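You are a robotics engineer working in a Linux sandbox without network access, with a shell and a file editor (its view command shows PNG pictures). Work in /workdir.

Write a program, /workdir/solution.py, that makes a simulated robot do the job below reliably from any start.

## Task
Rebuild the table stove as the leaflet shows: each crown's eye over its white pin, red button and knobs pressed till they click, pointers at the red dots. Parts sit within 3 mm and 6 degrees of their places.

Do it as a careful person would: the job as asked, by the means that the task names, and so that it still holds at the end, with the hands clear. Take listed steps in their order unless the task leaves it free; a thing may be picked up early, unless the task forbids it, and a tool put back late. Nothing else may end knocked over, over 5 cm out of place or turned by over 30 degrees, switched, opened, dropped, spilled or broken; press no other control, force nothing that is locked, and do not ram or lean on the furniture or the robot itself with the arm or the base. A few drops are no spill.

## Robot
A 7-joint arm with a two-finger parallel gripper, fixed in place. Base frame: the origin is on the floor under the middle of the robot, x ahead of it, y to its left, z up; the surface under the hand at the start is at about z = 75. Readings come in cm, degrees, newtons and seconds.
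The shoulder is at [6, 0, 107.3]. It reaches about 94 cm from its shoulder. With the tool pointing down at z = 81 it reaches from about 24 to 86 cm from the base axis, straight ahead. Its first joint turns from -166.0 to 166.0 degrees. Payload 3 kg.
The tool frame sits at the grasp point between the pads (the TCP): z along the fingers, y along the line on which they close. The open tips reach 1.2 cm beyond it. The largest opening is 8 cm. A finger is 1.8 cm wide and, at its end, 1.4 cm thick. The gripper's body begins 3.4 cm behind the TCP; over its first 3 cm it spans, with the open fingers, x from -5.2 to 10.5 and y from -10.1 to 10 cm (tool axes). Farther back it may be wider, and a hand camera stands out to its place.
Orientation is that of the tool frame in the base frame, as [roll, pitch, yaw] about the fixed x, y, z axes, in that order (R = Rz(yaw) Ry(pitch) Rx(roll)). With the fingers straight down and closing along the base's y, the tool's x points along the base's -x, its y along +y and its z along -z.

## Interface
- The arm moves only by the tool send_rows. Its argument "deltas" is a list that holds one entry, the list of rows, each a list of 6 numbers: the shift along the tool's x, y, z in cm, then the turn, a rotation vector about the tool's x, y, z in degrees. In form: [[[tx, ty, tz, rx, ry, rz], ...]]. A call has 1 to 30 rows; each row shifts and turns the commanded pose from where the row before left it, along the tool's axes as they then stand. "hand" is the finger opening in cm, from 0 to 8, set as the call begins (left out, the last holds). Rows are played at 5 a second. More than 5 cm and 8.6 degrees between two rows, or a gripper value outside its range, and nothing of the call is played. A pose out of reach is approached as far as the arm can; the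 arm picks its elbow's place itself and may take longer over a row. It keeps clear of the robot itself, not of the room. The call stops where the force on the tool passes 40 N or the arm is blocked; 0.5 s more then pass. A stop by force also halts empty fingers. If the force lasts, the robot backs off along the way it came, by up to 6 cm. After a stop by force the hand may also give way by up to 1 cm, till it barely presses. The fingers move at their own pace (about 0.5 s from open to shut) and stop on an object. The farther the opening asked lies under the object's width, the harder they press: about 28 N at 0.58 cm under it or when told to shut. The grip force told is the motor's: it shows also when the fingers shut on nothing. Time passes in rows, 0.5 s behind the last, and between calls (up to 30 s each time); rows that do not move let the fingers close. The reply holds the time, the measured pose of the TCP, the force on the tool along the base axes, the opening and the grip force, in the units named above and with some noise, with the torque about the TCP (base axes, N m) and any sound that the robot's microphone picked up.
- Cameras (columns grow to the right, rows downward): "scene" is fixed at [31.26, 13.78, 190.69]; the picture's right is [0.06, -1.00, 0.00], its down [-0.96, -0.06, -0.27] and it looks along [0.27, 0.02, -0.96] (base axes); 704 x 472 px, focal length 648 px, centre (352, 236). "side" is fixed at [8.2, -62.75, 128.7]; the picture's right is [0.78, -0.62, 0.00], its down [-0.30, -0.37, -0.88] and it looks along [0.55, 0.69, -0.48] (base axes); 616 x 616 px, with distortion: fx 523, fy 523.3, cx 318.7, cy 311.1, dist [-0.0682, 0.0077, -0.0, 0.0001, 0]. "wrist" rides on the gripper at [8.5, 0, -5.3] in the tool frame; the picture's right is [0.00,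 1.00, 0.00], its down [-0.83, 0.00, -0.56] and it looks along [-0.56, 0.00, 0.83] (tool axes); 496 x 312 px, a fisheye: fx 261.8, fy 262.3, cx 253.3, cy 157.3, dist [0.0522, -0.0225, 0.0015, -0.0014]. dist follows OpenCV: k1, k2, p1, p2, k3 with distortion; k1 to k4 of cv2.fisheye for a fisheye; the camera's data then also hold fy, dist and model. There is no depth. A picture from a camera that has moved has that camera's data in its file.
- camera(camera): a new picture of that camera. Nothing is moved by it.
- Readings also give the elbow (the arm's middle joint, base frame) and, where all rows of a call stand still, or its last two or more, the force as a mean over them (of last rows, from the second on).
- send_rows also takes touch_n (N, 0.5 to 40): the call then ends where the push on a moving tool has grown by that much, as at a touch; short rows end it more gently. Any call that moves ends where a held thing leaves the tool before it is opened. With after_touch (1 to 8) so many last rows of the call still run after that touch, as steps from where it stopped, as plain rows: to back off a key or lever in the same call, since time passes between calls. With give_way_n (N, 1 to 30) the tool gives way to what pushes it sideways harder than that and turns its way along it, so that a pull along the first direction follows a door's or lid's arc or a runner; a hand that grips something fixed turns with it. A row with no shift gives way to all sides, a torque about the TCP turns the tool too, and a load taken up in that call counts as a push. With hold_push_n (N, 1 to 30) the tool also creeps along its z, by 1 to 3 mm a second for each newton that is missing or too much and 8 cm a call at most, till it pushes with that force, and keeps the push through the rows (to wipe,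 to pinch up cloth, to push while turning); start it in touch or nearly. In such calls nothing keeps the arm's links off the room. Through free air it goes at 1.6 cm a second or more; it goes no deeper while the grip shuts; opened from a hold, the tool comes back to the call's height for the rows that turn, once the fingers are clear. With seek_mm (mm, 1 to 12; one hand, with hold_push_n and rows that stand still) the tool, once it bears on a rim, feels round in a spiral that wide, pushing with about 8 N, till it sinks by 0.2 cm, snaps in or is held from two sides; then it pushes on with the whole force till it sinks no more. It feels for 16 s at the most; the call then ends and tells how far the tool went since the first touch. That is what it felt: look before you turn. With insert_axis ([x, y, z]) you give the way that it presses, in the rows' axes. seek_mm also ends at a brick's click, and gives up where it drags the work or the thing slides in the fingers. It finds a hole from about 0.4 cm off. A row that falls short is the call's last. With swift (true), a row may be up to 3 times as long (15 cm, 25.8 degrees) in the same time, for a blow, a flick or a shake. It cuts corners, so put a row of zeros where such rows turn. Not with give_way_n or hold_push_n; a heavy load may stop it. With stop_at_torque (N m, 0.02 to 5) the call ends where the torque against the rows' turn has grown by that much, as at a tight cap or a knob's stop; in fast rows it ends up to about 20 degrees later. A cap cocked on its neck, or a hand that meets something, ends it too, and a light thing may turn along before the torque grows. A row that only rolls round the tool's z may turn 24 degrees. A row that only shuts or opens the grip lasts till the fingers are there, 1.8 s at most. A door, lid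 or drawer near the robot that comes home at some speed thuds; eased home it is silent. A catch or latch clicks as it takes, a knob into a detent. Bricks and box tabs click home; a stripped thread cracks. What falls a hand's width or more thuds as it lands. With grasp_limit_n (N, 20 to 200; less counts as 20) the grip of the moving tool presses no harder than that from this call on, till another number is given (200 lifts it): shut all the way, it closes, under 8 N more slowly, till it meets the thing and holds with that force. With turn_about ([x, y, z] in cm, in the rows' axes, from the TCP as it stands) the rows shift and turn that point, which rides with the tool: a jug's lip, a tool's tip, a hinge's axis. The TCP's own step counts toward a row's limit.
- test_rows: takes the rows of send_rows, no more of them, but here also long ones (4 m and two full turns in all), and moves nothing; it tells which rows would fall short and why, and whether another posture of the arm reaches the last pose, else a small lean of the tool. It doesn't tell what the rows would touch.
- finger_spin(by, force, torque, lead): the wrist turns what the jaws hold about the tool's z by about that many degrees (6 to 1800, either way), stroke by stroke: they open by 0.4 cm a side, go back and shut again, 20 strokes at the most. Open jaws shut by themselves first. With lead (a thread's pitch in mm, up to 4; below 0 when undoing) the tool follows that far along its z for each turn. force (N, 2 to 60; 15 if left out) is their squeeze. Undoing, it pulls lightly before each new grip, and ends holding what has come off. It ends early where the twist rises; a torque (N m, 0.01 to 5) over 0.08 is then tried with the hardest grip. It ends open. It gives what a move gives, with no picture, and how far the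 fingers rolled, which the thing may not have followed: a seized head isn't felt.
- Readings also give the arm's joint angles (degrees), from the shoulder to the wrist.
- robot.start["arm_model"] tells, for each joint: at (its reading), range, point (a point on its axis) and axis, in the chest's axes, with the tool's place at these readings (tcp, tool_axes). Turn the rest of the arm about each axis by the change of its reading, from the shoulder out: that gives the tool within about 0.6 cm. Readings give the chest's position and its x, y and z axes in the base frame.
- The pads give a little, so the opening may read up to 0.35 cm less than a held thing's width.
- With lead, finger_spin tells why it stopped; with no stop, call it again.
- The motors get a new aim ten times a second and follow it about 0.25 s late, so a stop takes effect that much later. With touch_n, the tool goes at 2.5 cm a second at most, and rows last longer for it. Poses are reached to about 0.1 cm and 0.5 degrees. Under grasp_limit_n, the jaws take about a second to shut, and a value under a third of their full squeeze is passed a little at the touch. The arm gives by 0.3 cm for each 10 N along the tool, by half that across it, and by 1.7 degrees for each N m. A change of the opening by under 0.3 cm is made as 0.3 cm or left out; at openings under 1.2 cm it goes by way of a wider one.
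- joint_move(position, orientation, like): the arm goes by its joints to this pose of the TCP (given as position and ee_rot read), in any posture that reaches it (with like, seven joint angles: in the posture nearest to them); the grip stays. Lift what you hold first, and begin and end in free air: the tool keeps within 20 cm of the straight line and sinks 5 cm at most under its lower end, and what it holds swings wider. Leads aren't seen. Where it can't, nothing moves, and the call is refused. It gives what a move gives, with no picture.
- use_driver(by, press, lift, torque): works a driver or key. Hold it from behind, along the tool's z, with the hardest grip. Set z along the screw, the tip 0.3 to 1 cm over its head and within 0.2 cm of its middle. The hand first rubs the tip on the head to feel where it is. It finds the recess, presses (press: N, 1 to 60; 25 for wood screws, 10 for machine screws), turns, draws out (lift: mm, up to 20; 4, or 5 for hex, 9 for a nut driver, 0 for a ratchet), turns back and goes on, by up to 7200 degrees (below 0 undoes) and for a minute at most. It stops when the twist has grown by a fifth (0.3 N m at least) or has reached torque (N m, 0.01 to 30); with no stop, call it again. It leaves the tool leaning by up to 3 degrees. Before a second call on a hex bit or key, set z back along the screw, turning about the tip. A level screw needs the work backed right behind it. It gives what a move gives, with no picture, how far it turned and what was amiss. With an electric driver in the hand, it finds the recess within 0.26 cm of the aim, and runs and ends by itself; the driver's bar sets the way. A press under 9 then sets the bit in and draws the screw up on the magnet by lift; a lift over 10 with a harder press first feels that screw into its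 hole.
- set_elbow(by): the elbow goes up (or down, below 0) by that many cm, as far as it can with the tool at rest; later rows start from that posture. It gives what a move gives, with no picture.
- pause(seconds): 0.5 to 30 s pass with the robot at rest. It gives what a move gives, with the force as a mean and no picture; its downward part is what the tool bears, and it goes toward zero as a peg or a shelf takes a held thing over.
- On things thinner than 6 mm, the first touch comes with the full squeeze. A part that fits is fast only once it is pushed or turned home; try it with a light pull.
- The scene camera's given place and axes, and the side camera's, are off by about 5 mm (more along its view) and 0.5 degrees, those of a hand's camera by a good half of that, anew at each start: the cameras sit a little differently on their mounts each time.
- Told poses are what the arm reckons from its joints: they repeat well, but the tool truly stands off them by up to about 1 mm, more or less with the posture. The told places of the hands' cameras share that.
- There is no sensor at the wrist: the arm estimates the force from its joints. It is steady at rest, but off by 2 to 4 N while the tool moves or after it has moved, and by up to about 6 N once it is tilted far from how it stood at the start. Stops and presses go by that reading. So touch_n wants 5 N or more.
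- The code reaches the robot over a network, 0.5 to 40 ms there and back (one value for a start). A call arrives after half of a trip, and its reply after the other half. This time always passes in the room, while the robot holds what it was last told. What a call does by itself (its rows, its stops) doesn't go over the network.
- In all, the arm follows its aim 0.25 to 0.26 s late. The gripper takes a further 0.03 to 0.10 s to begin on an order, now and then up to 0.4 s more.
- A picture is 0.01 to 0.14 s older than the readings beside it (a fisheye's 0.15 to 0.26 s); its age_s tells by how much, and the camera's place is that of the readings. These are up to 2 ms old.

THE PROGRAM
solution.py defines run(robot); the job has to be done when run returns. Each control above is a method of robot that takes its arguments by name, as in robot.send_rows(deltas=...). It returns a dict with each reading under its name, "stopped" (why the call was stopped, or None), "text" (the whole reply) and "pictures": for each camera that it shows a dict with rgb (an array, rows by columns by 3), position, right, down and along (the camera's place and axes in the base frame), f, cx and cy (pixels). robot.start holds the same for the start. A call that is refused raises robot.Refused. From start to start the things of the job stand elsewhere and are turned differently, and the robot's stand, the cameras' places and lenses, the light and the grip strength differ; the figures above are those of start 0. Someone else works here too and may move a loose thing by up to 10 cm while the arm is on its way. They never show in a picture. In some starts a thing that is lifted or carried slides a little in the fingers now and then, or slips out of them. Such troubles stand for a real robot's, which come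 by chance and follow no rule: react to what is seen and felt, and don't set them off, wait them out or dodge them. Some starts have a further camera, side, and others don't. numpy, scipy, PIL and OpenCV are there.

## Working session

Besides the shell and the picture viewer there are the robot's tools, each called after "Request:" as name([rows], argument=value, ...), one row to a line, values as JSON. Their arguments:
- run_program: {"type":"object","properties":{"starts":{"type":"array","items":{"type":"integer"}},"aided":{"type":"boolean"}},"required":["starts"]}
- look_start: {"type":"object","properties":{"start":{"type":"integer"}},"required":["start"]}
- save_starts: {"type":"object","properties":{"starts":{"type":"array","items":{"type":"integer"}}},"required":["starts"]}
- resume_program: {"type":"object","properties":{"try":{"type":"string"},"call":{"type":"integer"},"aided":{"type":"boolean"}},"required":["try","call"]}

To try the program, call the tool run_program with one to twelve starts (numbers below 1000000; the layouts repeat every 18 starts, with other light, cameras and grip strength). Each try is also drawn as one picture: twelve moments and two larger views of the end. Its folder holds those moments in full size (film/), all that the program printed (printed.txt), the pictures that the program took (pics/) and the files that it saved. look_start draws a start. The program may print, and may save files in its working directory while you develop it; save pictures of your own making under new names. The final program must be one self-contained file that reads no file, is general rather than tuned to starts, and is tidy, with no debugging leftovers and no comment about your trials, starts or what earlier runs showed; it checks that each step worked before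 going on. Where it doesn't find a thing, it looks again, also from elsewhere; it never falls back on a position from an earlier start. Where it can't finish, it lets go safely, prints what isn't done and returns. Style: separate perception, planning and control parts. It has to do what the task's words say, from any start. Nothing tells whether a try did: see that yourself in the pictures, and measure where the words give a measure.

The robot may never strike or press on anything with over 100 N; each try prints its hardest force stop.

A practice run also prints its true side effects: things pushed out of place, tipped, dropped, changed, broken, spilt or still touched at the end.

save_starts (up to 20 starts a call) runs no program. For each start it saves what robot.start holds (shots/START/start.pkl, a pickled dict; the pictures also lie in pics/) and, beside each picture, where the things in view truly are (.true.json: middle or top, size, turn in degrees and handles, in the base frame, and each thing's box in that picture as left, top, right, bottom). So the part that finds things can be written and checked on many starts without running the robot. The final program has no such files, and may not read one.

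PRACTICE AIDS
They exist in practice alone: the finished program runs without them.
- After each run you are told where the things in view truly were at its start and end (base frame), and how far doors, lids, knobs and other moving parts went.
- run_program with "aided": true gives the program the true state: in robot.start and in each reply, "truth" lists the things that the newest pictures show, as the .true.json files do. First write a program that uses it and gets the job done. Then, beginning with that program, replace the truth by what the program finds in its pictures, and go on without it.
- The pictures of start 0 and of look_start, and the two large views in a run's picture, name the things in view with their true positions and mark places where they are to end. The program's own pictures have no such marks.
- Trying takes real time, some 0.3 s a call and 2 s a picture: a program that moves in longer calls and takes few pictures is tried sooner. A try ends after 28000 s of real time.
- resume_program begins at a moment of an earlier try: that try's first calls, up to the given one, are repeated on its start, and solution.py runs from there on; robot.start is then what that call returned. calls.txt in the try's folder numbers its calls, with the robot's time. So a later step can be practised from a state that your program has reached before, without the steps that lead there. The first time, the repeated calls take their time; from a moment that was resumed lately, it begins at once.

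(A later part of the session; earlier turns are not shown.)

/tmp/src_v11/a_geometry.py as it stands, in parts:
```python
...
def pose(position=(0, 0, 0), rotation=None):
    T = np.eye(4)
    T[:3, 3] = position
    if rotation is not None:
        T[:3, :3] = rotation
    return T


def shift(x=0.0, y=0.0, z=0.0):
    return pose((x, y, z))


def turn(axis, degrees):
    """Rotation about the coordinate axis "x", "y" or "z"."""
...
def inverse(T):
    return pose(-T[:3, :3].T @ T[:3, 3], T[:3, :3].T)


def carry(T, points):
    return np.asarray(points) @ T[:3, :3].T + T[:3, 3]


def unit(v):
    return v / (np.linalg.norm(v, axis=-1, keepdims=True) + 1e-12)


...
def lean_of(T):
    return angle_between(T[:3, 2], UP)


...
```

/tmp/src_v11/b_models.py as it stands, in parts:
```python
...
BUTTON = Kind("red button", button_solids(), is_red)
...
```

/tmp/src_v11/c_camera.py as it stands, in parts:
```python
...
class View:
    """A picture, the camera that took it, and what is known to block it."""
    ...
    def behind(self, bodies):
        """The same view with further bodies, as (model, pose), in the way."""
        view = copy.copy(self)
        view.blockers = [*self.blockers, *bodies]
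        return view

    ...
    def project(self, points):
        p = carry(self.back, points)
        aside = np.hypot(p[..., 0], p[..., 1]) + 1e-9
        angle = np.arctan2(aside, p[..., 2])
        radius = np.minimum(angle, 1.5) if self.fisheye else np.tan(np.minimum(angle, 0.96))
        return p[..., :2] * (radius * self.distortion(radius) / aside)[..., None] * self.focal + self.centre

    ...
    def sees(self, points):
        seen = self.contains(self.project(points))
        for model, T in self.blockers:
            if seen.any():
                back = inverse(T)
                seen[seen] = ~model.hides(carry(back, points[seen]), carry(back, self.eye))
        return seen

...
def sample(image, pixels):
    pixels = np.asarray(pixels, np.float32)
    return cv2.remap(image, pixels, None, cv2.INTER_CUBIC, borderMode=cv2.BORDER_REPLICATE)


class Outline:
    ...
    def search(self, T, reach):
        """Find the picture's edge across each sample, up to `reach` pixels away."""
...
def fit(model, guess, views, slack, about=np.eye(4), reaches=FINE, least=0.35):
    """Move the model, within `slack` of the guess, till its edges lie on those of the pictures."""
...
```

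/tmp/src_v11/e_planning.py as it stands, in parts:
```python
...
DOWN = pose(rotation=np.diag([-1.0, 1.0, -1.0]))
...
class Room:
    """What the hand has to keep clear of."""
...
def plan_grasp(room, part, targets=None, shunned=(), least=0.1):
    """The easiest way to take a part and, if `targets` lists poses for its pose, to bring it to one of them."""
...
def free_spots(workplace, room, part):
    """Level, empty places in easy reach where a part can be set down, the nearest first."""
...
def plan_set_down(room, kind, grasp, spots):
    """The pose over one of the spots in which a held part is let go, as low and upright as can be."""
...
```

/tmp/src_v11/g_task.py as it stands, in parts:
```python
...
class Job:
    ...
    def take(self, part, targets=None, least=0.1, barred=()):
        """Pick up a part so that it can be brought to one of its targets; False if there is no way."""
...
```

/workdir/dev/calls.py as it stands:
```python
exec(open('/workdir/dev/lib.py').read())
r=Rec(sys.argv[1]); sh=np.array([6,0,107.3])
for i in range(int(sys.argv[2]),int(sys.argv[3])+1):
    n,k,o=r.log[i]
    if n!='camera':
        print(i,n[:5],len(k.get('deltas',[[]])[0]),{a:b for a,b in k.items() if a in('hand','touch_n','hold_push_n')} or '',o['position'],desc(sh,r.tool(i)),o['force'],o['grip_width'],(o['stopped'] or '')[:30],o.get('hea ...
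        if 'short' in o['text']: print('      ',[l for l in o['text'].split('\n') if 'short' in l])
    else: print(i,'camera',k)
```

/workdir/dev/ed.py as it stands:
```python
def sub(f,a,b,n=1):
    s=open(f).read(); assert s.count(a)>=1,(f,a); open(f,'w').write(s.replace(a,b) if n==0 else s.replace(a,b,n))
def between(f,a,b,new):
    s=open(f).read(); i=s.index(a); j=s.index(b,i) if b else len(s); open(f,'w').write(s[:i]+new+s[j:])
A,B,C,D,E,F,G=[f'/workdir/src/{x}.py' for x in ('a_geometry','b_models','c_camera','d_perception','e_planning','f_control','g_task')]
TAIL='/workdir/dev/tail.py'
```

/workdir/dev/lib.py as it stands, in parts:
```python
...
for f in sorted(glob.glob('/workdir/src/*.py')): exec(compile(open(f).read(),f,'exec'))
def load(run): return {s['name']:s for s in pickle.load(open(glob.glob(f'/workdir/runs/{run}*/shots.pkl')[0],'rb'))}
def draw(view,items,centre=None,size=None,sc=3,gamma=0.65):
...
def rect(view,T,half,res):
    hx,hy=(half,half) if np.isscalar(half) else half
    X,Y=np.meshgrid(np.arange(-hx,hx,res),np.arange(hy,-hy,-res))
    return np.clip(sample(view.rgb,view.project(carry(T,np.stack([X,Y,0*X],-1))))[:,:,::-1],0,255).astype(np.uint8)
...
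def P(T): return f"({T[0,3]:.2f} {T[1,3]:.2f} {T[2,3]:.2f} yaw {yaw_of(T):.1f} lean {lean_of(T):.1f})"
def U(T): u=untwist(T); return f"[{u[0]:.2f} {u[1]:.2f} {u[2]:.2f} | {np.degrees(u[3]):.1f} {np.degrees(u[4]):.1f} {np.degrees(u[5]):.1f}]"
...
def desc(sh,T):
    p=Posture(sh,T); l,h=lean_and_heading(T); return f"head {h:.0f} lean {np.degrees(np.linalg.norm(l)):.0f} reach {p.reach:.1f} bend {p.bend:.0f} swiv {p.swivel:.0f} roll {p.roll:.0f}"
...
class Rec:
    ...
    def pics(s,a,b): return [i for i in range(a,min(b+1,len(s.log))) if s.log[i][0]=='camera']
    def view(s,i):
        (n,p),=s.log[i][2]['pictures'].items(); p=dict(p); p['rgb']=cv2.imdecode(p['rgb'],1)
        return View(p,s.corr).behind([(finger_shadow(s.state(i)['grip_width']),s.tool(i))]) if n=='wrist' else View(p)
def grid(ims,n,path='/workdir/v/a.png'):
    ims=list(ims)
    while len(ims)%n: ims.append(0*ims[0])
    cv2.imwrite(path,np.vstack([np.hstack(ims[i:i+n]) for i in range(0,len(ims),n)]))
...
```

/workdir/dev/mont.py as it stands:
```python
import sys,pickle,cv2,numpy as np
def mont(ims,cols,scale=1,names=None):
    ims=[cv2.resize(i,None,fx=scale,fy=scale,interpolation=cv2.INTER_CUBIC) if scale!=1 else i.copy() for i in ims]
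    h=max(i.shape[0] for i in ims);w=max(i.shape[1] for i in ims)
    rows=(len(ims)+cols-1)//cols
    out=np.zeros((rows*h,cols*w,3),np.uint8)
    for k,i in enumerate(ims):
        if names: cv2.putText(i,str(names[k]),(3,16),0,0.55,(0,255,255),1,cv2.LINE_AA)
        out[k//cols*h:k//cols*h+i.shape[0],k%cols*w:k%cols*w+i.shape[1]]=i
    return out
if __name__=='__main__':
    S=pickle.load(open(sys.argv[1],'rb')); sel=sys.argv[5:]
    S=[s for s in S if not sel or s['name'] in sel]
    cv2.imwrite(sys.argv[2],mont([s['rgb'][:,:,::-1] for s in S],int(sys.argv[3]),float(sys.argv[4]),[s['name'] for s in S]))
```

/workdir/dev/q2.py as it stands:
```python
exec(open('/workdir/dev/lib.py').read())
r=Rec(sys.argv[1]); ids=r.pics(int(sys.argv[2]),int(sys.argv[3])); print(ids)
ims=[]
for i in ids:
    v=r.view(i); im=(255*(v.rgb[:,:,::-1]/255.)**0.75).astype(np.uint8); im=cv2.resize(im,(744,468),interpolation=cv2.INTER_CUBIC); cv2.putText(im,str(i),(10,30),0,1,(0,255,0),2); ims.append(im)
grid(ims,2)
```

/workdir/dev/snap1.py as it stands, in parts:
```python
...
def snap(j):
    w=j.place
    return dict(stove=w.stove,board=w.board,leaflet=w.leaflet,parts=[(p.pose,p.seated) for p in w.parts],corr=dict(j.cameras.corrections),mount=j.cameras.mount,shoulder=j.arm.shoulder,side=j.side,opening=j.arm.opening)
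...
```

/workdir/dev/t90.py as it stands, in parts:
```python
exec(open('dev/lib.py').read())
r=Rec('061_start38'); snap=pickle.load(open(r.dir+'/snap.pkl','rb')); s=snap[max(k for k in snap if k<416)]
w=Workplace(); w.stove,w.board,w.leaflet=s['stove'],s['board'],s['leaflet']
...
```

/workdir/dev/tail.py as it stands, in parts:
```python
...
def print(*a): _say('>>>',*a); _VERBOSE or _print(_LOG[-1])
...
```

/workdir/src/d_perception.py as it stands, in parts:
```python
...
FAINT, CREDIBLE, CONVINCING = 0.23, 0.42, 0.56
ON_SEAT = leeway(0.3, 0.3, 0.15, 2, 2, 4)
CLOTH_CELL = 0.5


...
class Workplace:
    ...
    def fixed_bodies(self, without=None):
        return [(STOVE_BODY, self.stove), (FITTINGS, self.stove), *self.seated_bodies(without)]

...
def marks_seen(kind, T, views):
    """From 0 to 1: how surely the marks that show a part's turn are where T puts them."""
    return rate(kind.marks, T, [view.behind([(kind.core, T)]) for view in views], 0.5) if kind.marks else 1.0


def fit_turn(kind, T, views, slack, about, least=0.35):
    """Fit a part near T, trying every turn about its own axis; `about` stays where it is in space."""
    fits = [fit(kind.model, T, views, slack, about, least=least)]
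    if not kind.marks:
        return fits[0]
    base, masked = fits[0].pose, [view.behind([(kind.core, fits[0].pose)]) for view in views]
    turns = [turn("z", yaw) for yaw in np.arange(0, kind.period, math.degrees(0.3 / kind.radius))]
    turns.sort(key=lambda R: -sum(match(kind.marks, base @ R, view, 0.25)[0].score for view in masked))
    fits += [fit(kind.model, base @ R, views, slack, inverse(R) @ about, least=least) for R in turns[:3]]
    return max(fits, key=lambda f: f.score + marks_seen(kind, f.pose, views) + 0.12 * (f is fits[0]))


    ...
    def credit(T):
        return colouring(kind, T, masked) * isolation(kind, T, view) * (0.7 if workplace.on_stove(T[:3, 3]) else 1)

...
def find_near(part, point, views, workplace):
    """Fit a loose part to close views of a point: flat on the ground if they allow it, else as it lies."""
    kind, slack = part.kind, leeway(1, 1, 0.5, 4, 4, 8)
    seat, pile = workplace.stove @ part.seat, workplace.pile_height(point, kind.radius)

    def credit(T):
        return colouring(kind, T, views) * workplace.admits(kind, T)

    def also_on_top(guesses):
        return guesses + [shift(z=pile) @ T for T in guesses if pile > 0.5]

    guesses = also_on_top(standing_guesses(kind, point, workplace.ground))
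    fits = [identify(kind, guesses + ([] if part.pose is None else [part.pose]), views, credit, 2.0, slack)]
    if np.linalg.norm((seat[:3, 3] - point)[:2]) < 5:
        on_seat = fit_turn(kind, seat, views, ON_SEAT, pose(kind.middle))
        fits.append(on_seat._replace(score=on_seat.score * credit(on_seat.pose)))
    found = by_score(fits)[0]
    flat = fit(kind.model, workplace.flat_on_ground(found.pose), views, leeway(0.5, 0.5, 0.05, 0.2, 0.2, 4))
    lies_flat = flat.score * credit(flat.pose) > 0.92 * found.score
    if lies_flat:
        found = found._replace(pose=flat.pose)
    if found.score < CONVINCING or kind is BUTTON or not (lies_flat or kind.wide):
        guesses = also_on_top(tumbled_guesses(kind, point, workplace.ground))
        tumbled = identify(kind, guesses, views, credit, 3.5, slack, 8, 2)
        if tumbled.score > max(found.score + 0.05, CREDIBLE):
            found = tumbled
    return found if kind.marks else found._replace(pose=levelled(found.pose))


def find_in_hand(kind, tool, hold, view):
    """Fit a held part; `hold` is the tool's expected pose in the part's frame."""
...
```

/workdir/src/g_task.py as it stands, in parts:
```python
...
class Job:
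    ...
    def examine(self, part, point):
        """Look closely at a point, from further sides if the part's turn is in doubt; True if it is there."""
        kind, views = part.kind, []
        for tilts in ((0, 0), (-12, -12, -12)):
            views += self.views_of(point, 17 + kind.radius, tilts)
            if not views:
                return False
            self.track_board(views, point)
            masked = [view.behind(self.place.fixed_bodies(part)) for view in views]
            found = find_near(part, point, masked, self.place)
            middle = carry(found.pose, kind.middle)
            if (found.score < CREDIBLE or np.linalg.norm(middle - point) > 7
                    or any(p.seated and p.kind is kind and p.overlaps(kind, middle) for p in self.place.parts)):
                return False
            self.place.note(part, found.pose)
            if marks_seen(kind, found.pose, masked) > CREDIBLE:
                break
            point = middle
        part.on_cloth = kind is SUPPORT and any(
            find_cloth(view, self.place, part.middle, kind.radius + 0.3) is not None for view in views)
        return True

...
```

```bash
cd /workdir; export OMP_NUM_THREADS=1; cat > dev/t100.py <<'E'
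exec(open('dev/lib.py').read())
ims=[]
for run in sys.argv[1:]:
    d=glob.glob(f'runs/{run}*')[0]
    r=Rec(run); snap=pickle.load(open(r.dir+'/snap.pkl','rb')); s=snap[max(snap)]
    m=re.findall(r'look_at_cloth \[(.*?)\] area (\d+) home \[(.*?)\]',r.txt)
    home=np.array(m[-1][2].split(),float); end=np.array(m[-1][0].split(),float)
    p=r.log[0][2]['pictures']['scene']; films=sorted(glob.glob(d+'/film/*.png'))
    row=[]
    for f in (films[0],films[-1]):
        im=cv2.imread(f)[:,:,::-1]; q=dict(p); 
        h,w=cv2.imdecode(p['rgb'],1).shape[:2]
        q['rgb']=cv2.resize(im,(w,h)); v=View(q,s['corr']['scene'])
        T=pose((*home[:2],76.0))@turn('z',-90)
        a=rect(v,T,20,0.125).copy()
        for P_,c in ((home,(0,255,0)),(end,(255,0,0))):
            x,y,_=carry(inverse(T),P_); cv2.circle(a,(int((x+20)*8),int((20-y)*8)),3,c,-1)
        cv2.circle(a,(160,160),40,(0,255,0),1); cv2.putText(a,run,(5,15),0,0.5,(255,255,255),1)
        ims.append(a)
    print(run,home,end,m[-1][1],im.shape)
grid(ims,4)
E
python dev/t100.py 065_start127 063_start109 061_start37 061_start55 063_start110 065_start128 063_start115 065_start133 064_start123 061_start69
```

```text
065_start127 [ 91.9 -20.   76.7] [ 92.5 -20.5  76.7] 188 (400, 640, 3)
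063_start109 [ 91.9 -19.9  76.7] [ 90.3 -19.7  76.7] 177 (400, 640, 3)
061_start37 [ 91.7 -20.2  76.7] [ 93.1 -20.4  76.7] 179 (400, 640, 3)
061_start55 [ 91.9 -20.2  76.7] [ 93.7 -23.4  76.7] 157 (400, 640, 3)
063_start110 [ 97.  -25.1  76.7] [ 97.1 -25.7  76.7] 199 (400, 640, 3)
065_start128 [ 96.9 -25.1  76.7] [ 94.  -25.7  76.7] 179 (400, 640, 3)
063_start115 [91.  52.9 76.7] [89.5 52.3 76.7] 289 (400, 640, 3)
065_start133 [91.1 52.9 76.7] [91.  55.3 76.7] 300 (400, 640, 3)
064_start123 [ 92.1 -19.8  76.7] [ 92.4 -17.4  76.7] 227 (400, 640, 3)
061_start69 [ 92.1 -19.9  76.7] [ 95.2 -20.4  76.7] 150 (400, 640, 3)
```

View /workdir/v/a.png

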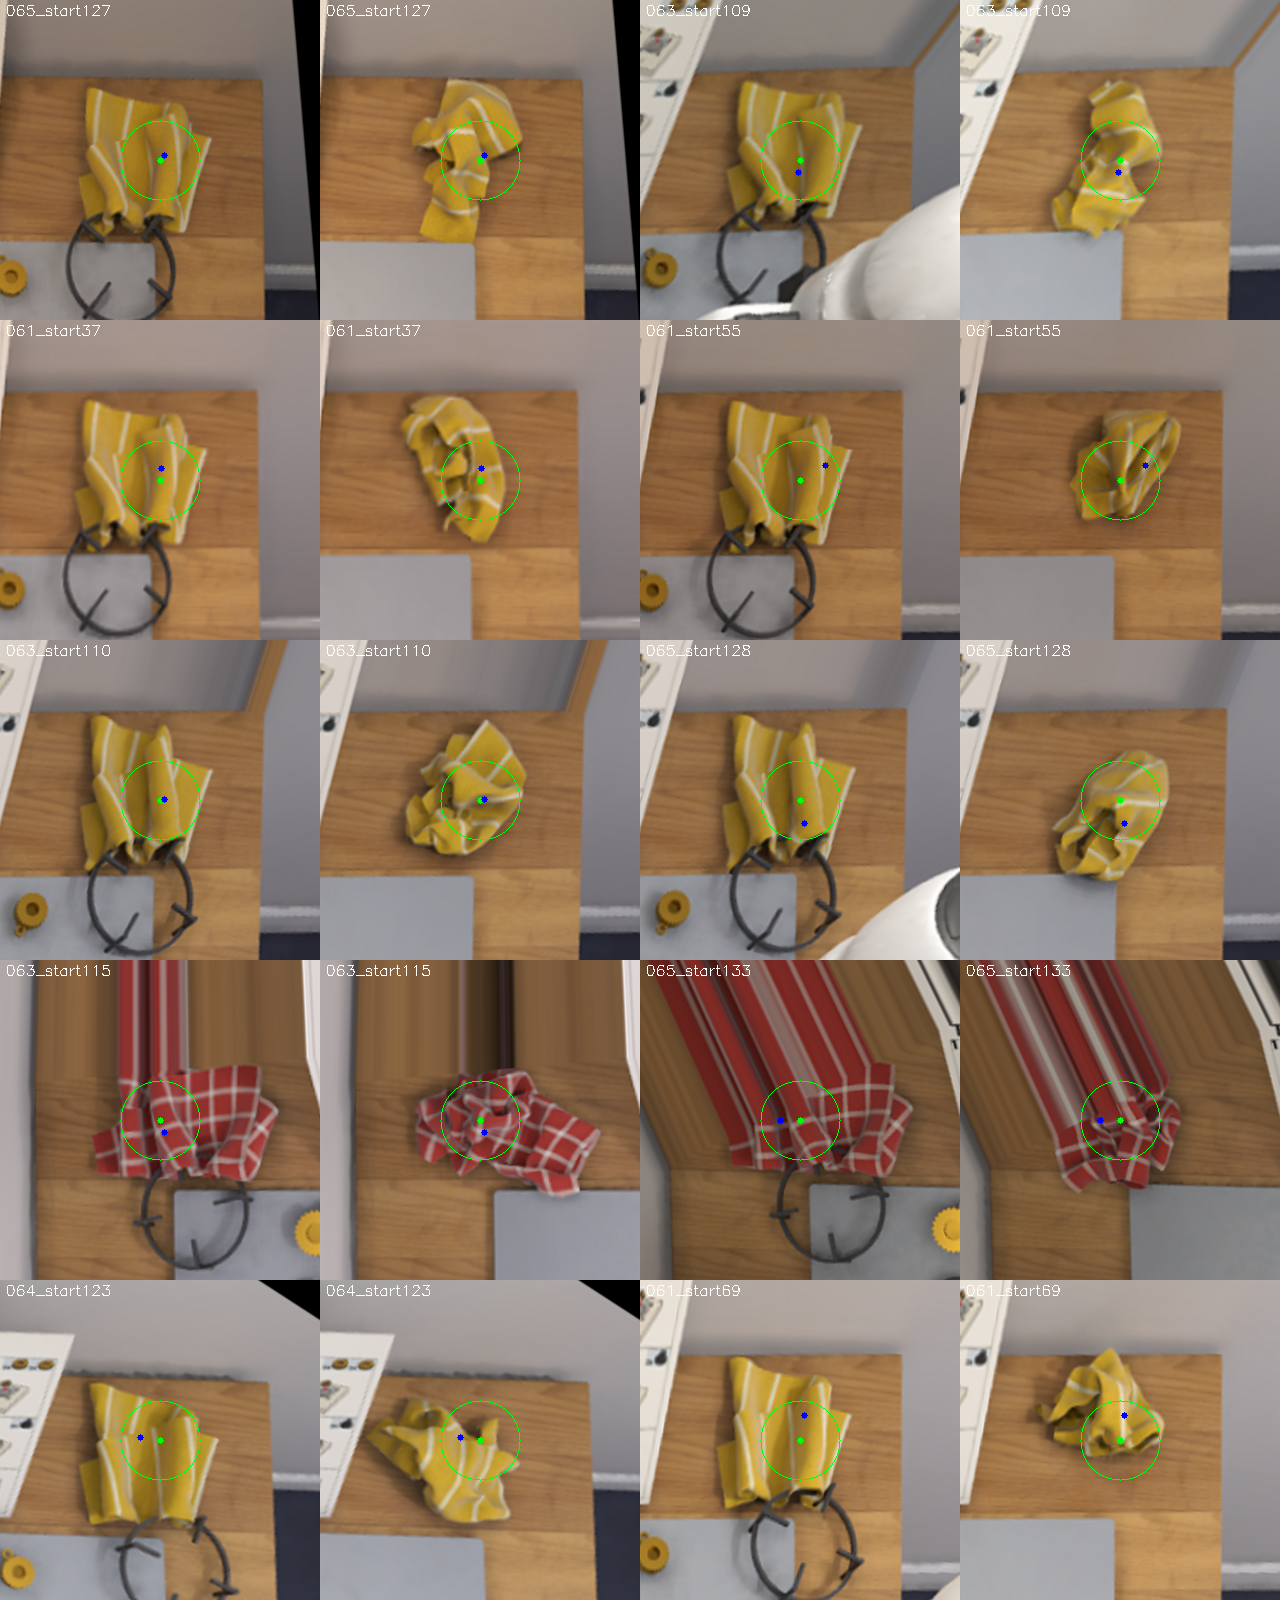

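```bash
cd /workdir; export OMP_NUM_THREADS=1 OPENBLAS_NUM_THREADS=1; cat > dev/t101.py <<'E'
exec(open('dev/lib.py').read())
out=[]
runs=sorted(d for d in os.listdir('runs') if os.path.exists(f'runs/{d}/snap.pkl') and os.path.exists(f'runs/{d}/rec.pkl'))
for run in runs[int(sys.argv[1])::2]:
    txt=open(f'runs/{run}/log.txt').read()
    ms=re.findall(r'#(\d+) t\d+ examine red button at \[(.*?)\] -> True \((.*?) yaw .*? lean (.*?)\)',txt)
    if not ms: continue
    try:
        r=Rec(run); snap=pickle.load(open(r.dir+'/snap.pkl','rb'))
    except Exception as e: print(run,e); continue
    for n,pt,pos,lean in ms[:4]:
        n=int(n); s=snap[max(k for k in snap if k<=n)]
        r.corr=s['corr']['wrist']
        w=Workplace(); w.stove,w.board,w.leaflet=s['stove'],s['board'],s['leaflet']
        for p,(T,se) in zip(w.parts,s['parts']): p.pose,p.seated=T,se
        b=w.parts[-1]; ids=r.pics(max(1,n-12),n)[-2:]
        views=[r.view(i).behind(w.fixed_bodies(b)) for i in ids]
        pt=np.array(pt.split(),float)
        f=find_near(b,pt,views,w)
        print(run,n,ids,round(f.score,2),P(f.pose),flush=True)
        out.append((run,n,ids,f.pose,r.corr))
pickle.dump(out,open(f'/tmp/buttons{sys.argv[1]}.pkl','wb'))
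E
(timeout 550 python dev/t101.py 0 > /tmp/b0.txt 2>&1 &) ; timeout 550 python dev/t101.py 1 > /tmp/b1.txt 2>&1; sleep 10; wc -l /tmp/b0.txt /tmp/b1.txt; cat /tmp/b0.txt /tmp/b1.txt | awk '$NF+0>10' | sort
```

```text
  30 /tmp/b0.txt
  30 /tmp/b1.txt
  60 total
054_start24 481 [475, 481] 0.68 (43.20 -15.69 75.92 yaw -149.4 lean 89.7)
063_start114 408 [403, 408] 0.76 (43.23 -15.73 75.93 yaw -150.0 lean 89.8)
065_start132 405 [400, 405] 0.71 (44.56 -14.78 75.65 yaw 34.8 lean 79.5)
```

```bash
cd /workdir; export OMP_NUM_THREADS=1 OPENBLAS_NUM_THREADS=1; cat > dev/t102.py <<'E'
exec(open('dev/lib.py').read())
cases=pickle.load(open('/tmp/buttons0.pkl','rb'))+pickle.load(open('/tmp/buttons1.pkl','rb'))
store=[]
last=None
for run,n,ids,T,corr in sorted(cases,key=lambda c:c[:2]):
    if last!=run: r=Rec(run); last=run
    r.corr=corr
    if lean_of(T)>45: ids=r.pics(ids[0],n+8)
    for i in ids:
        (nm,p),=r.log[i][2]['pictures'].items()
        store.append((run,n,i,T,corr,p))
pickle.dump(store,open('/tmp/bviews.pkl','wb'))
E
python dev/t102.py; cat > dev/t103.py <<'E'
exec(open('dev/lib.py').read())
ims=[]
for run,n,i,T,corr,p in pickle.load(open('/tmp/bviews.pkl','rb')):
    p=dict(p); p['rgb']=cv2.imdecode(p['rgb'],1); v=View(p,corr)
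    res=[]
    for end in (T@turn('x',180), T@shift(z=1.8)):
        c=unit(v.eye-end[:3,3])@end[:3,2]
        if c>0.2:
            a=np.radians(np.arange(0,360,20)); ring=np.c_[np.cos(a),np.sin(a),0*a]
            g=sample(v.rgb[:,:,0],v.project(carry(end,np.array([0.1,0.25,0.55])[:,None,None]*ring)))
            dark=1-np.percentile(g[:2],15)/np.percentile(g[2],25)
            res.append(f"{c:.2f}:{dark:.2f}")
        else: res.append('-')
    im=draw(v,[],carry(T,BUTTON.middle),50,sc=2,gamma=1); cv2.putText(im,run[9:]+f' {i}',(2,12),0,0.4,(255,255,255),1); cv2.putText(im,' '.join(res),(2,95),0,0.4,(255,255,0),1)
    ims.append(im)
print(len(ims)); grid(ims,13)
E
python dev/t103.py
```

```text
123
```

View /workdir/v/a.png

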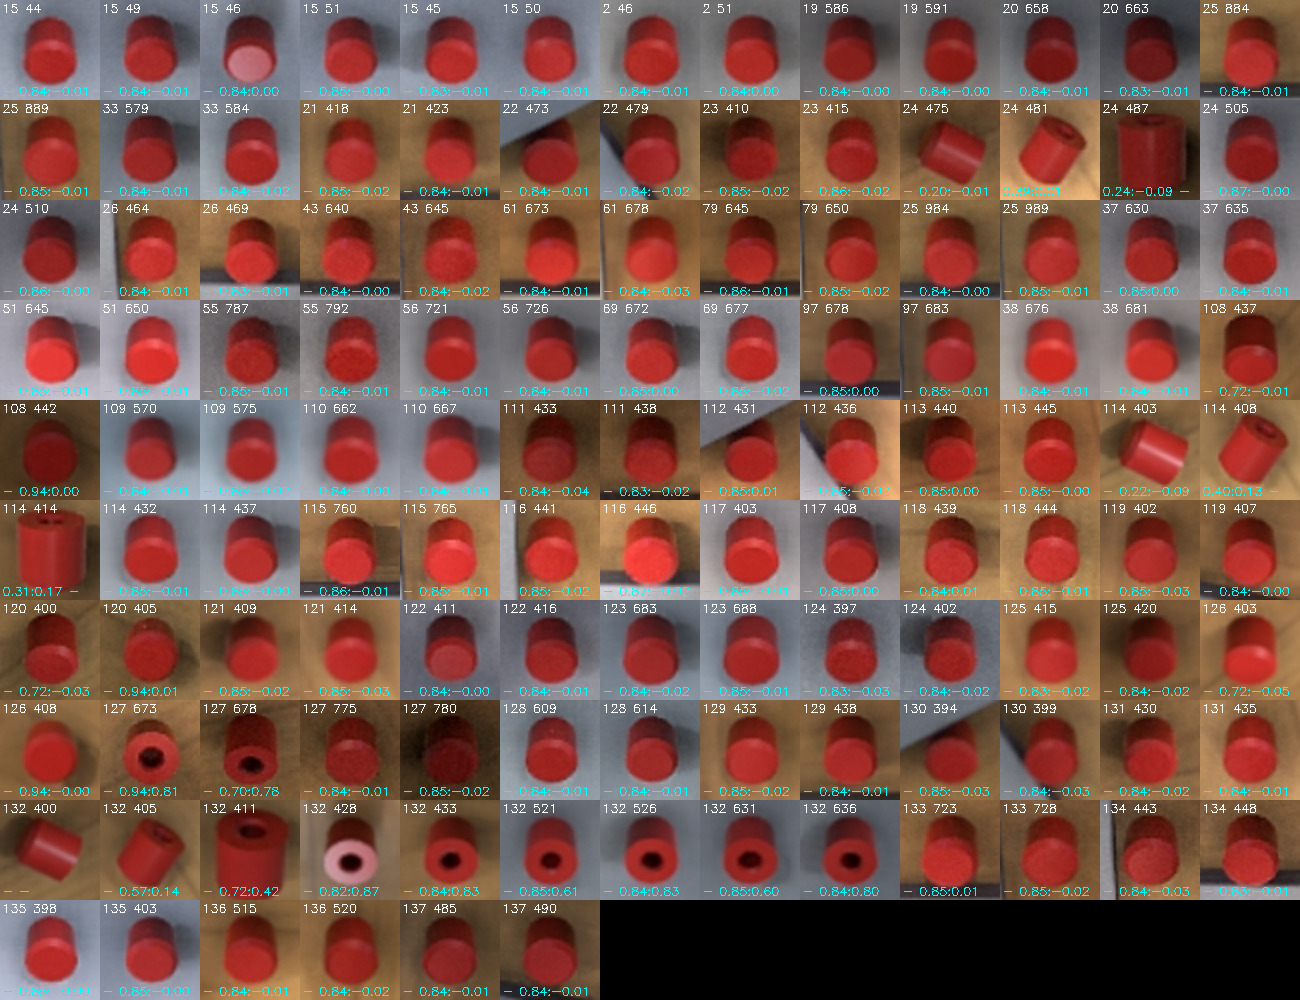

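```bash
cd /workdir; export OMP_NUM_THREADS=1 OPENBLAS_NUM_THREADS=1; python - <<'E'
exec(open('dev/ed.py').read())
sub(D,'''def fit_turn(kind''','''def hole_seen(T, views):
    """How surely the button's dark hole shows at the foot of pose T, or not at its top; below 0 if the reverse."""
    circles = np.multiply.outer((0.1, 0.25, 0.55), [turn("z", angle)[:3, 0] for angle in range(0, 360, 20)])
    total = 0.0
    for view, (end, sign) in itertools.product(views, ((T @ turn("x", 180), 1), (T @ BUTTON_OVERTURNED @ turn("x", 180), -1))):
        facing = unit(view.eye - end[:3, 3]) @ end[:3, 2] - 0.25
        if facing > 0 and view.sees(carry(end, circles[2])).all():
            red = sample(view.rgb[:, :, 0], view.project(carry(end, circles)))
            darkness = 1 - np.percentile(red[:2], 15) / max(np.percentile(red[2], 25), 1.0)
            total += sign * facing * np.clip(darkness / 0.06 - 1, -1, 1)
    return total


def fit_turn(kind''')
sub(D,'''    for view, (end, sign) in itertools.product(views, ((T @ turn("x", 180), 1), (T @ BUTTON_OVERTURNED @ turn("x", 180), -1))):
''','''    for view, (end, sign) in itertools.product(views, ((T @ turn("x", 180), 1), (T @ BUTTON_TOP, -1))):
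''')
sub(D,'''CLOTH_CELL = 0.5
''','''BUTTON_TOP = pose(2 * BUTTON.middle)
CLOTH_CELL = 0.5
''')
sub(D,'''            found = tumbled
''','''            found = tumbled
    if kind is BUTTON and hole_seen(found.pose, views) < 0:
        found = fit(kind.model, found.pose @ BUTTON_TOP @ turn("x", 180), views, slack, pose(kind.middle))
        found = found._replace(score=found.score * credit(found.pose))
''')
sub(G,'''            if marks_seen(kind, found.pose, masked) > CREDIBLE:
                break
''','''            if (hole_seen(found.pose, masked) if kind is BUTTON else marks_seen(kind, found.pose, masked)) > CREDIBLE:
                break
''')
sub(G,'''from further sides if the part's turn is in doubt''','''from further sides if it is in doubt how the part lies''')
E
cat > dev/t104.py <<'E'
exec(open('dev/lib.py').read())
for run,n in [('054_start24',481),('063_start114',408),('065_start132',405),('065_start132',433),('065_start132',526),('065_start132',636),('065_start127',678),('065_start127',780),('065_start130',399)]:
    r=Rec(run); snap=pickle.load(open(r.dir+'/snap.pkl','rb')); s=snap[max(k for k in snap if k<=n)]; r.corr=s['corr']['wrist']
    pt=re.search(rf'#{n} t\d+ examine red button at \[(.*?)\]',r.txt)[1]
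    w=Workplace(); w.stove,w.board,w.leaflet=s['stove'],s['board'],s['leaflet']
    for p,(T,se) in zip(w.parts,s['parts']): p.pose,p.seated=T,se
    b=w.parts[-1]; views=[r.view(i).behind(w.fixed_bodies(b)) for i in r.pics(n-12,n)[-2:]]
    f=find_near(b,np.array(pt.split(),float),views,w); b.pose=f.pose
    print(run,n,round(f.score,2),P(f.pose),round(hole_seen(f.pose,views),2))
    if lean_of(f.pose)>25:
        room=Room(w,s['shoulder'],b); t=time.time(); p=plan_grasp(room,b)
        print('   ',desc(s['shoulder'],p.source@p.grasp.take),U(p.grasp.take@DOWN),time.time()-t)
        rest=plan_set_down(room,BUTTON,p.grasp,free_spots(w,room,b)[:16:4]); print('   ',P(rest),desc(s['shoulder'],rest@p.grasp.hold),time.time()-t)
E
python dev/t104.py; for r in 061_start25 061_start37 061_start38 061_start51 061_start55 061_start56 061_start69 061_start97 063_start109 063_start110 063_start115 064_start123 065_start127 065_start128 065_start133; do echo == $r; grep -A30 -m1 plan_cloth_release runs/$r/log.txt | grep "plan_cloth_release\|look_at_cloth\|rake_stroke" | cut -c1-130; done
```

```text
054_start24 481 0.64 (44.67 -14.81 75.86 yaw 29.3 lean 90.7) 0.12
    head 28 lean 16 reach 36.8 bend 21 swiv 41 roll -99 [1.11 0.00 0.38 | 0.0 78.0 0.0] 0.10805702209472656
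    (45.34 -19.30 75.95 yaw -90.0 lean 30.0) head -90 lean 48 reach 48.2 bend 65 swiv 39 roll 20 0.8091614246368408
063_start114 408 0.76 (43.23 -15.73 75.93 yaw -150.0 lean 89.8) 0.15
    head 30 lean 30 reach 41.6 bend 45 swiv 27 roll -19 [-0.96 0.00 0.85 | 0.0 -60.0 0.0] 1.0497117042541504
    (44.93 -19.13 75.44 yaw 90.0 lean 30.0) head 90 lean 30 reach 43.0 bend 44 swiv 32 roll -156 1.6563522815704346
065_start132 405 0.66 (43.19 -15.68 75.88 yaw -149.5 lean 92.9) 0.2
    head 31 lean 27 reach 41.0 bend 41 swiv 26 roll -20 [-0.82 0.00 1.18 | 0.0 -66.0 0.0] 1.0528995990753174
    (53.87 -19.25 76.64 yaw 45.0 lean 30.0) head 45 lean 36 reach 45.2 bend 35 swiv 59 roll -141 1.5277092456817627
065_start132 433 0.71 (44.98 -19.72 76.77 yaw -159.0 lean 179.6) 1.17
    head -79 lean 54 reach 51.7 bend 75 swiv 37 roll 16 [-0.43 0.00 -0.30 | -0.0 -126.0 -0.0] 0.9622786045074463
    (54.70 -25.30 77.58 yaw 120.0 lean 90.0) head 120 lean 36 reach 59.0 bend 73 swiv 14 roll -162 1.8622932434082031
065_start132 526 0.82 (66.17 -18.65 77.93 yaw -49.5 lean 179.6) 1.19
    head -80 lean 54 reach 67.0 bend 91 swiv 29 roll 36 [-0.43 0.00 -0.30 | -0.0 -126.0 -0.0] 0.578284502029419
    (63.22 -22.44 77.58 yaw 90.0 lean 90.0) head 90 lean 36 reach 60.1 bend 64 swiv 25 roll -142 1.379270315170288
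065_start132 636 0.79 (65.87 -18.88 77.93 yaw -61.1 lean 179.3) 1.21
    head -81 lean 55 reach 66.6 bend 90 swiv 30 roll 36 [-0.43 0.00 -0.30 | -0.0 -126.0 -0.0] 0.6541013717651367
    (63.01 -22.46 77.58 yaw 90.0 lean 90.0) head 90 lean 36 reach 60.0 bend 64 swiv 26 roll -142 1.4414293766021729
065_start127 678 0.69 (42.80 -4.27 76.91 yaw 152.8 lean 179.3) 1.14
    head -57 lean 47 reach 44.1 bend 63 swiv 34 roll 13 [-0.67 0.00 0.21 | -0.0 -132.0 -0.0] 1.047701358795166
    (45.08 -9.53 76.15 yaw 90.0 lean 100.0) head 90 lean 32 reach 39.1 bend 40 swiv 43 roll -157 1.9453330039978027
065_start127 780 0.73 (44.99 25.59 75.04 yaw -144.4 lean 0.0) 1.19
065_start130 399 0.54 (53.20 -13.84 75.00 yaw 95.6 lean 0.0) 1.19
== 061_start25
#427 t681 plan_cloth_release (73.79 55.71 79.50 yaw -140.6 lean 144.0) head -141 lean 36 reach 70.4 bend 18 roll -180
#449 t730 look_at_cloth [75.7 58.5 76.7] area 233 home [91.1 52.7 76.7]
#449 t730 plan_cloth_release False
#449 t730 rake_stroke (60.64 64.13 75.89 yaw -20.5 lean 7.0) -> (82.93 55.78 75.89 yaw -20.5 lean 7.0)
#489 t808 look_at_cloth [83.1 55.1 76.7] area 276 home [91.1 52.7 76.7]
#489 t808 plan_cloth_release False
#489 t808 rake_stroke (64.29 60.68 75.89 yaw -16.5 lean 7.0) -> (83.08 55.11 75.89 yaw -16.5 lean 7.0)
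== 061_start37
#466 t771 plan_cloth_release (91.66 -20.16 79.50 yaw 166.8 lean 144.0) head 167 lean 36 reach 70.6 bend 19 roll -180
#489 t824 look_at_cloth [ 93.1 -20.4  76.7] area 179 home [ 91.7 -20.2  76.7]
== 061_start38
== 061_start51
#471 t758 plan_cloth_release (92.12 -19.98 79.50 yaw 166.9 lean 141.0) head 167 lean 39 reach 70.7 bend 15 roll -180
#493 t814 look_at_cloth [ 94.1 -20.2  76.7] area 166 home [ 92.1 -20.   76.7]
== 061_start55
#451 t760 plan_cloth_release (91.90 -20.15 79.50 yaw 166.8 lean 141.0) head 167 lean 39 reach 70.5 bend 14 roll -180
#475 t816 look_at_cloth [ 93.8 -23.3  76.7] area 162 home [ 91.9 -20.2  76.7]
#475 t816 plan_cloth_release (91.90 -20.15 79.50 yaw 166.8 lean 141.0) head 167 lean 39 reach 70.5 bend 14 roll -180
#475 t816 rake_stroke (101.92 -36.44 75.89 yaw 121.6 lean 7.0) -> (96.79 -28.09 75.89 yaw 121.6 lean 7.0)
#484 t833 look_at_cloth [ 93.8 -23.3  76.7] area 155 home [ 91.9 -20.2  76.7]
#484 t833 plan_cloth_release (91.90 -20.15 79.50 yaw 166.8 lean 141.0) head 167 lean 39 reach 70.5 bend 14 roll -180
#484 t833 rake_stroke (102.30 -37.87 75.89 yaw 120.4 lean 7.0) -> (96.64 -28.21 75.89 yaw 120.4 lean 7.0)
== 061_start56
#472 t763 plan_cloth_release (90.06 -24.95 79.50 yaw 163.5 lean 147.0) head 163 lean 33 reach 70.7 bend 23 roll -180
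#495 t820 look_at_cloth [ 91.8 -26.8  76.7] area 198 home [ 96.9 -25.1  76.7]
#495 t820 plan_cloth_release False
#495 t820 rake_stroke (75.28 -32.36 77.09 yaw 18.5 lean 7.0) -> (88.56 -27.93 75.89 yaw 18.5 lean 7.0)
#531 t892 look_at_cloth [ 96.2 -25.1  76.7] area 182 home [ 96.9 -25.1  76.7]
== 061_start69
#469 t738 plan_cloth_release (92.12 -19.93 79.50 yaw 167.0 lean 141.0) head 167 lean 39 reach 70.7 bend 15 roll -180
#491 t793 look_at_cloth [ 95.4 -19.9  76.7] area 157 home [ 92.1 -19.9  76.7]
#491 t793 plan_cloth_release (92.12 -19.93 79.50 yaw 167.0 lean 141.0) head 167 lean 39 reach 70.7 bend 15 roll -180
#491 t793 rake_stroke (109.50 -19.92 75.89 yaw -180.0 lean 7.0) -> (101.10 -19.93 75.89 yaw -180.0 lean 7.0)
#501 t811 look_at_cloth [ 95.2 -20.3  76.7] area 151 home [ 92.1 -19.9  76.7]
#501 t811 plan_cloth_release (92.12 -19.93 79.50 yaw 167.0 lean 141.0) head 167 lean 39 reach 70.7 bend 15 roll -180
#501 t811 rake_stroke (109.33 -22.14 75.89 yaw 172.7 lean 7.0) -> (100.99 -21.07 75.89 yaw 172.7 lean 7.0)
== 061_start97
#436 t718 plan_cloth_release (76.90 52.23 79.50 yaw -143.6 lean 144.0) head -144 lean 36 reach 70.7 bend 19 roll -180
#458 t768 look_at_cloth [79.5 53.6 76.7] area 247 home [91.1 53.1 76.7]
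#458 t768 plan_cloth_release False
#458 t768 rake_stroke (63.63 54.22 77.09 yaw -2.4 lean 7.0) -> (82.51 53.44 75.89 yaw -2.4 lean 7.0)
#497 t848 look_at_cloth [88.3 52.1 76.7] area 320 home [91.1 53.1 76.7]
== 063_start109
#409 t668 plan_cloth_release (89.92 -20.18 79.50 yaw 166.5 lean 153.0) head 166 lean 27 reach 70.4 bend 29 roll -180
#431 t722 look_at_cloth [ 90.3 -19.7  76.7] area 177 home [ 91.9 -19.9  76.7]
== 063_start110
#463 t746 plan_cloth_release (90.48 -25.79 79.50 yaw 163.0 lean 141.0) head 163 lean 39 reach 70.6 bend 15 roll -180
#485 t799 look_at_cloth [ 93.1 -26.   76.7] area 217 home [ 97.  -25.1  76.7]
#485 t799 plan_cloth_release False
#485 t799 rake_stroke (76.72 -29.97 77.09 yaw 13.5 lean 7.0) -> (88.29 -27.19 75.89 yaw 13.5 lean 7.0)
#521 t869 look_at_cloth [ 97.1 -25.7  76.7] area 199 home [ 97.  -25.1  76.7]
== 063_start115
#439 t738 plan_cloth_release (76.50 52.50 79.50 yaw -143.3 lean 144.0) head -143 lean 36 reach 70.5 bend 18 roll -180
#464 t804 look_at_cloth [73.  53.  76.7] area 309 home [91.  52.9 76.7]
#464 t804 plan_cloth_release (76.73 52.97 79.50 yaw -143.2 lean 141.0) head -143 lean 39 reach 70.6 bend 15 roll -180
#464 t804 rake_stroke (53.77 53.02 77.09 yaw -0.1 lean 7.0) -> (82.47 52.96 75.89 yaw -0.1 lean 7.0)
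== 064_start123
#512 t832 plan_cloth_release (90.17 -20.16 79.50 yaw 166.5 lean 150.0) head 167 lean 30 reach 70.0 bend 24 roll -180
#534 t884 look_at_cloth [ 92.4 -17.4  76.7] area 227 home [ 92.1 -19.8  76.7]
== 065_start127
#501 t781 plan_cloth_release (89.90 -20.47 79.50 yaw 166.3 lean 153.0) head 166 lean 27 reach 70.4 bend 29 roll -180
#523 t833 look_at_cloth [ 92.5 -20.5  76.7] area 188 home [ 91.9 -20.   76.7]
== 065_start128
#444 t700 plan_cloth_release (90.49 -25.84 79.50 yaw 163.0 lean 141.0) head 163 lean 39 reach 70.6 bend 15 roll -180
#466 t750 look_at_cloth [ 94.  -25.7  76.7] area 179 home [ 96.9 -25.1  76.7]
== 065_start133
#437 t695 plan_cloth_release (75.83 53.02 79.50 yaw -142.8 lean 147.0) head -143 lean 33 reach 70.7 bend 23 roll -180
#459 t741 look_at_cloth [78.1 54.3 76.7] area 254 home [91.1 52.9 76.7]
#459 t741 plan_cloth_release False
#459 t741 rake_stroke (61.51 56.13 77.09 yaw -6.3 lean 7.0) -> (82.38 53.83 75.89 yaw -6.3 lean 7.0)
#498 t820 look_at_cloth [91.  55.3 76.7] area 300 home [91.1 52.9 76.7]
```

```bash
cd /workdir; export OMP_NUM_THREADS=1; python dev/q2.py 065_start127 394 459; python dev/calls.py 065_start127 434 443 | cut -c1-200
```

```text
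[396, 400, 405, 412, 429, 435, 449, 452, 455, 459]
434 send_ 3  [74.3, -22.38, 84.17] head -129 lean 26 reach 62.8 bend 52 swiv 19 roll 85 [-1.6, 0.4, -3.0] 0.68   
435 camera {'camera': 'wrist'}
436 send_ 2  [74.37, -22.37, 87.88] head -129 lean 26 reach 62.7 bend 54 swiv 17 roll 86 [-1.2, -1.2, -2.2] 0.65   
437 send_ 30  [25.12, -27.12, 86.06] head -132 lean 34 reach 28.7 bend 43 swiv 40 roll 21 [-0.4, -1.1, -0.4] 0.65   
438 send_ 2  [21.84, -30.47, 86.04] head -132 lean 34 reach 30.9 bend 47 swiv 37 roll 18 [-1.3, -0.3, -1.2] 0.65   
439 send_ 5  [21.98, -30.52, 80.25] head -132 lean 34 reach 32.6 bend 41 swiv 47 roll 8 [-1.1, -2.5, 0.1] 0.68   
440 send_ 3  [21.98, -30.52, 80.23] head -132 lean 35 reach 32.6 bend 41 swiv 47 roll 8 [-0.8, -2.1, 0.3] 0.68   
441 send_ 16 {'touch_n': 6.0} [21.87, -30.53, 77.33] head -132 lean 35 reach 33.8 bend 39 swiv 52 roll 3 [-1.8, -1.5, 2.3] 0.68 stopped in row 16: the force o  
442 send_ 4 {'hand': 1.58} [21.92, -30.53, 77.34] head -132 lean 34 reach 33.8 bend 39 swiv 52 roll 3 [-0.7, -1.7, 1.4] 1.56   
443 send_ 5  [21.34, -29.91, 82.75] head -132 lean 34 reach 31.0 bend 43 swiv 43 roll 12 [-0.6, -1.1, 0.6] 1.56   
```

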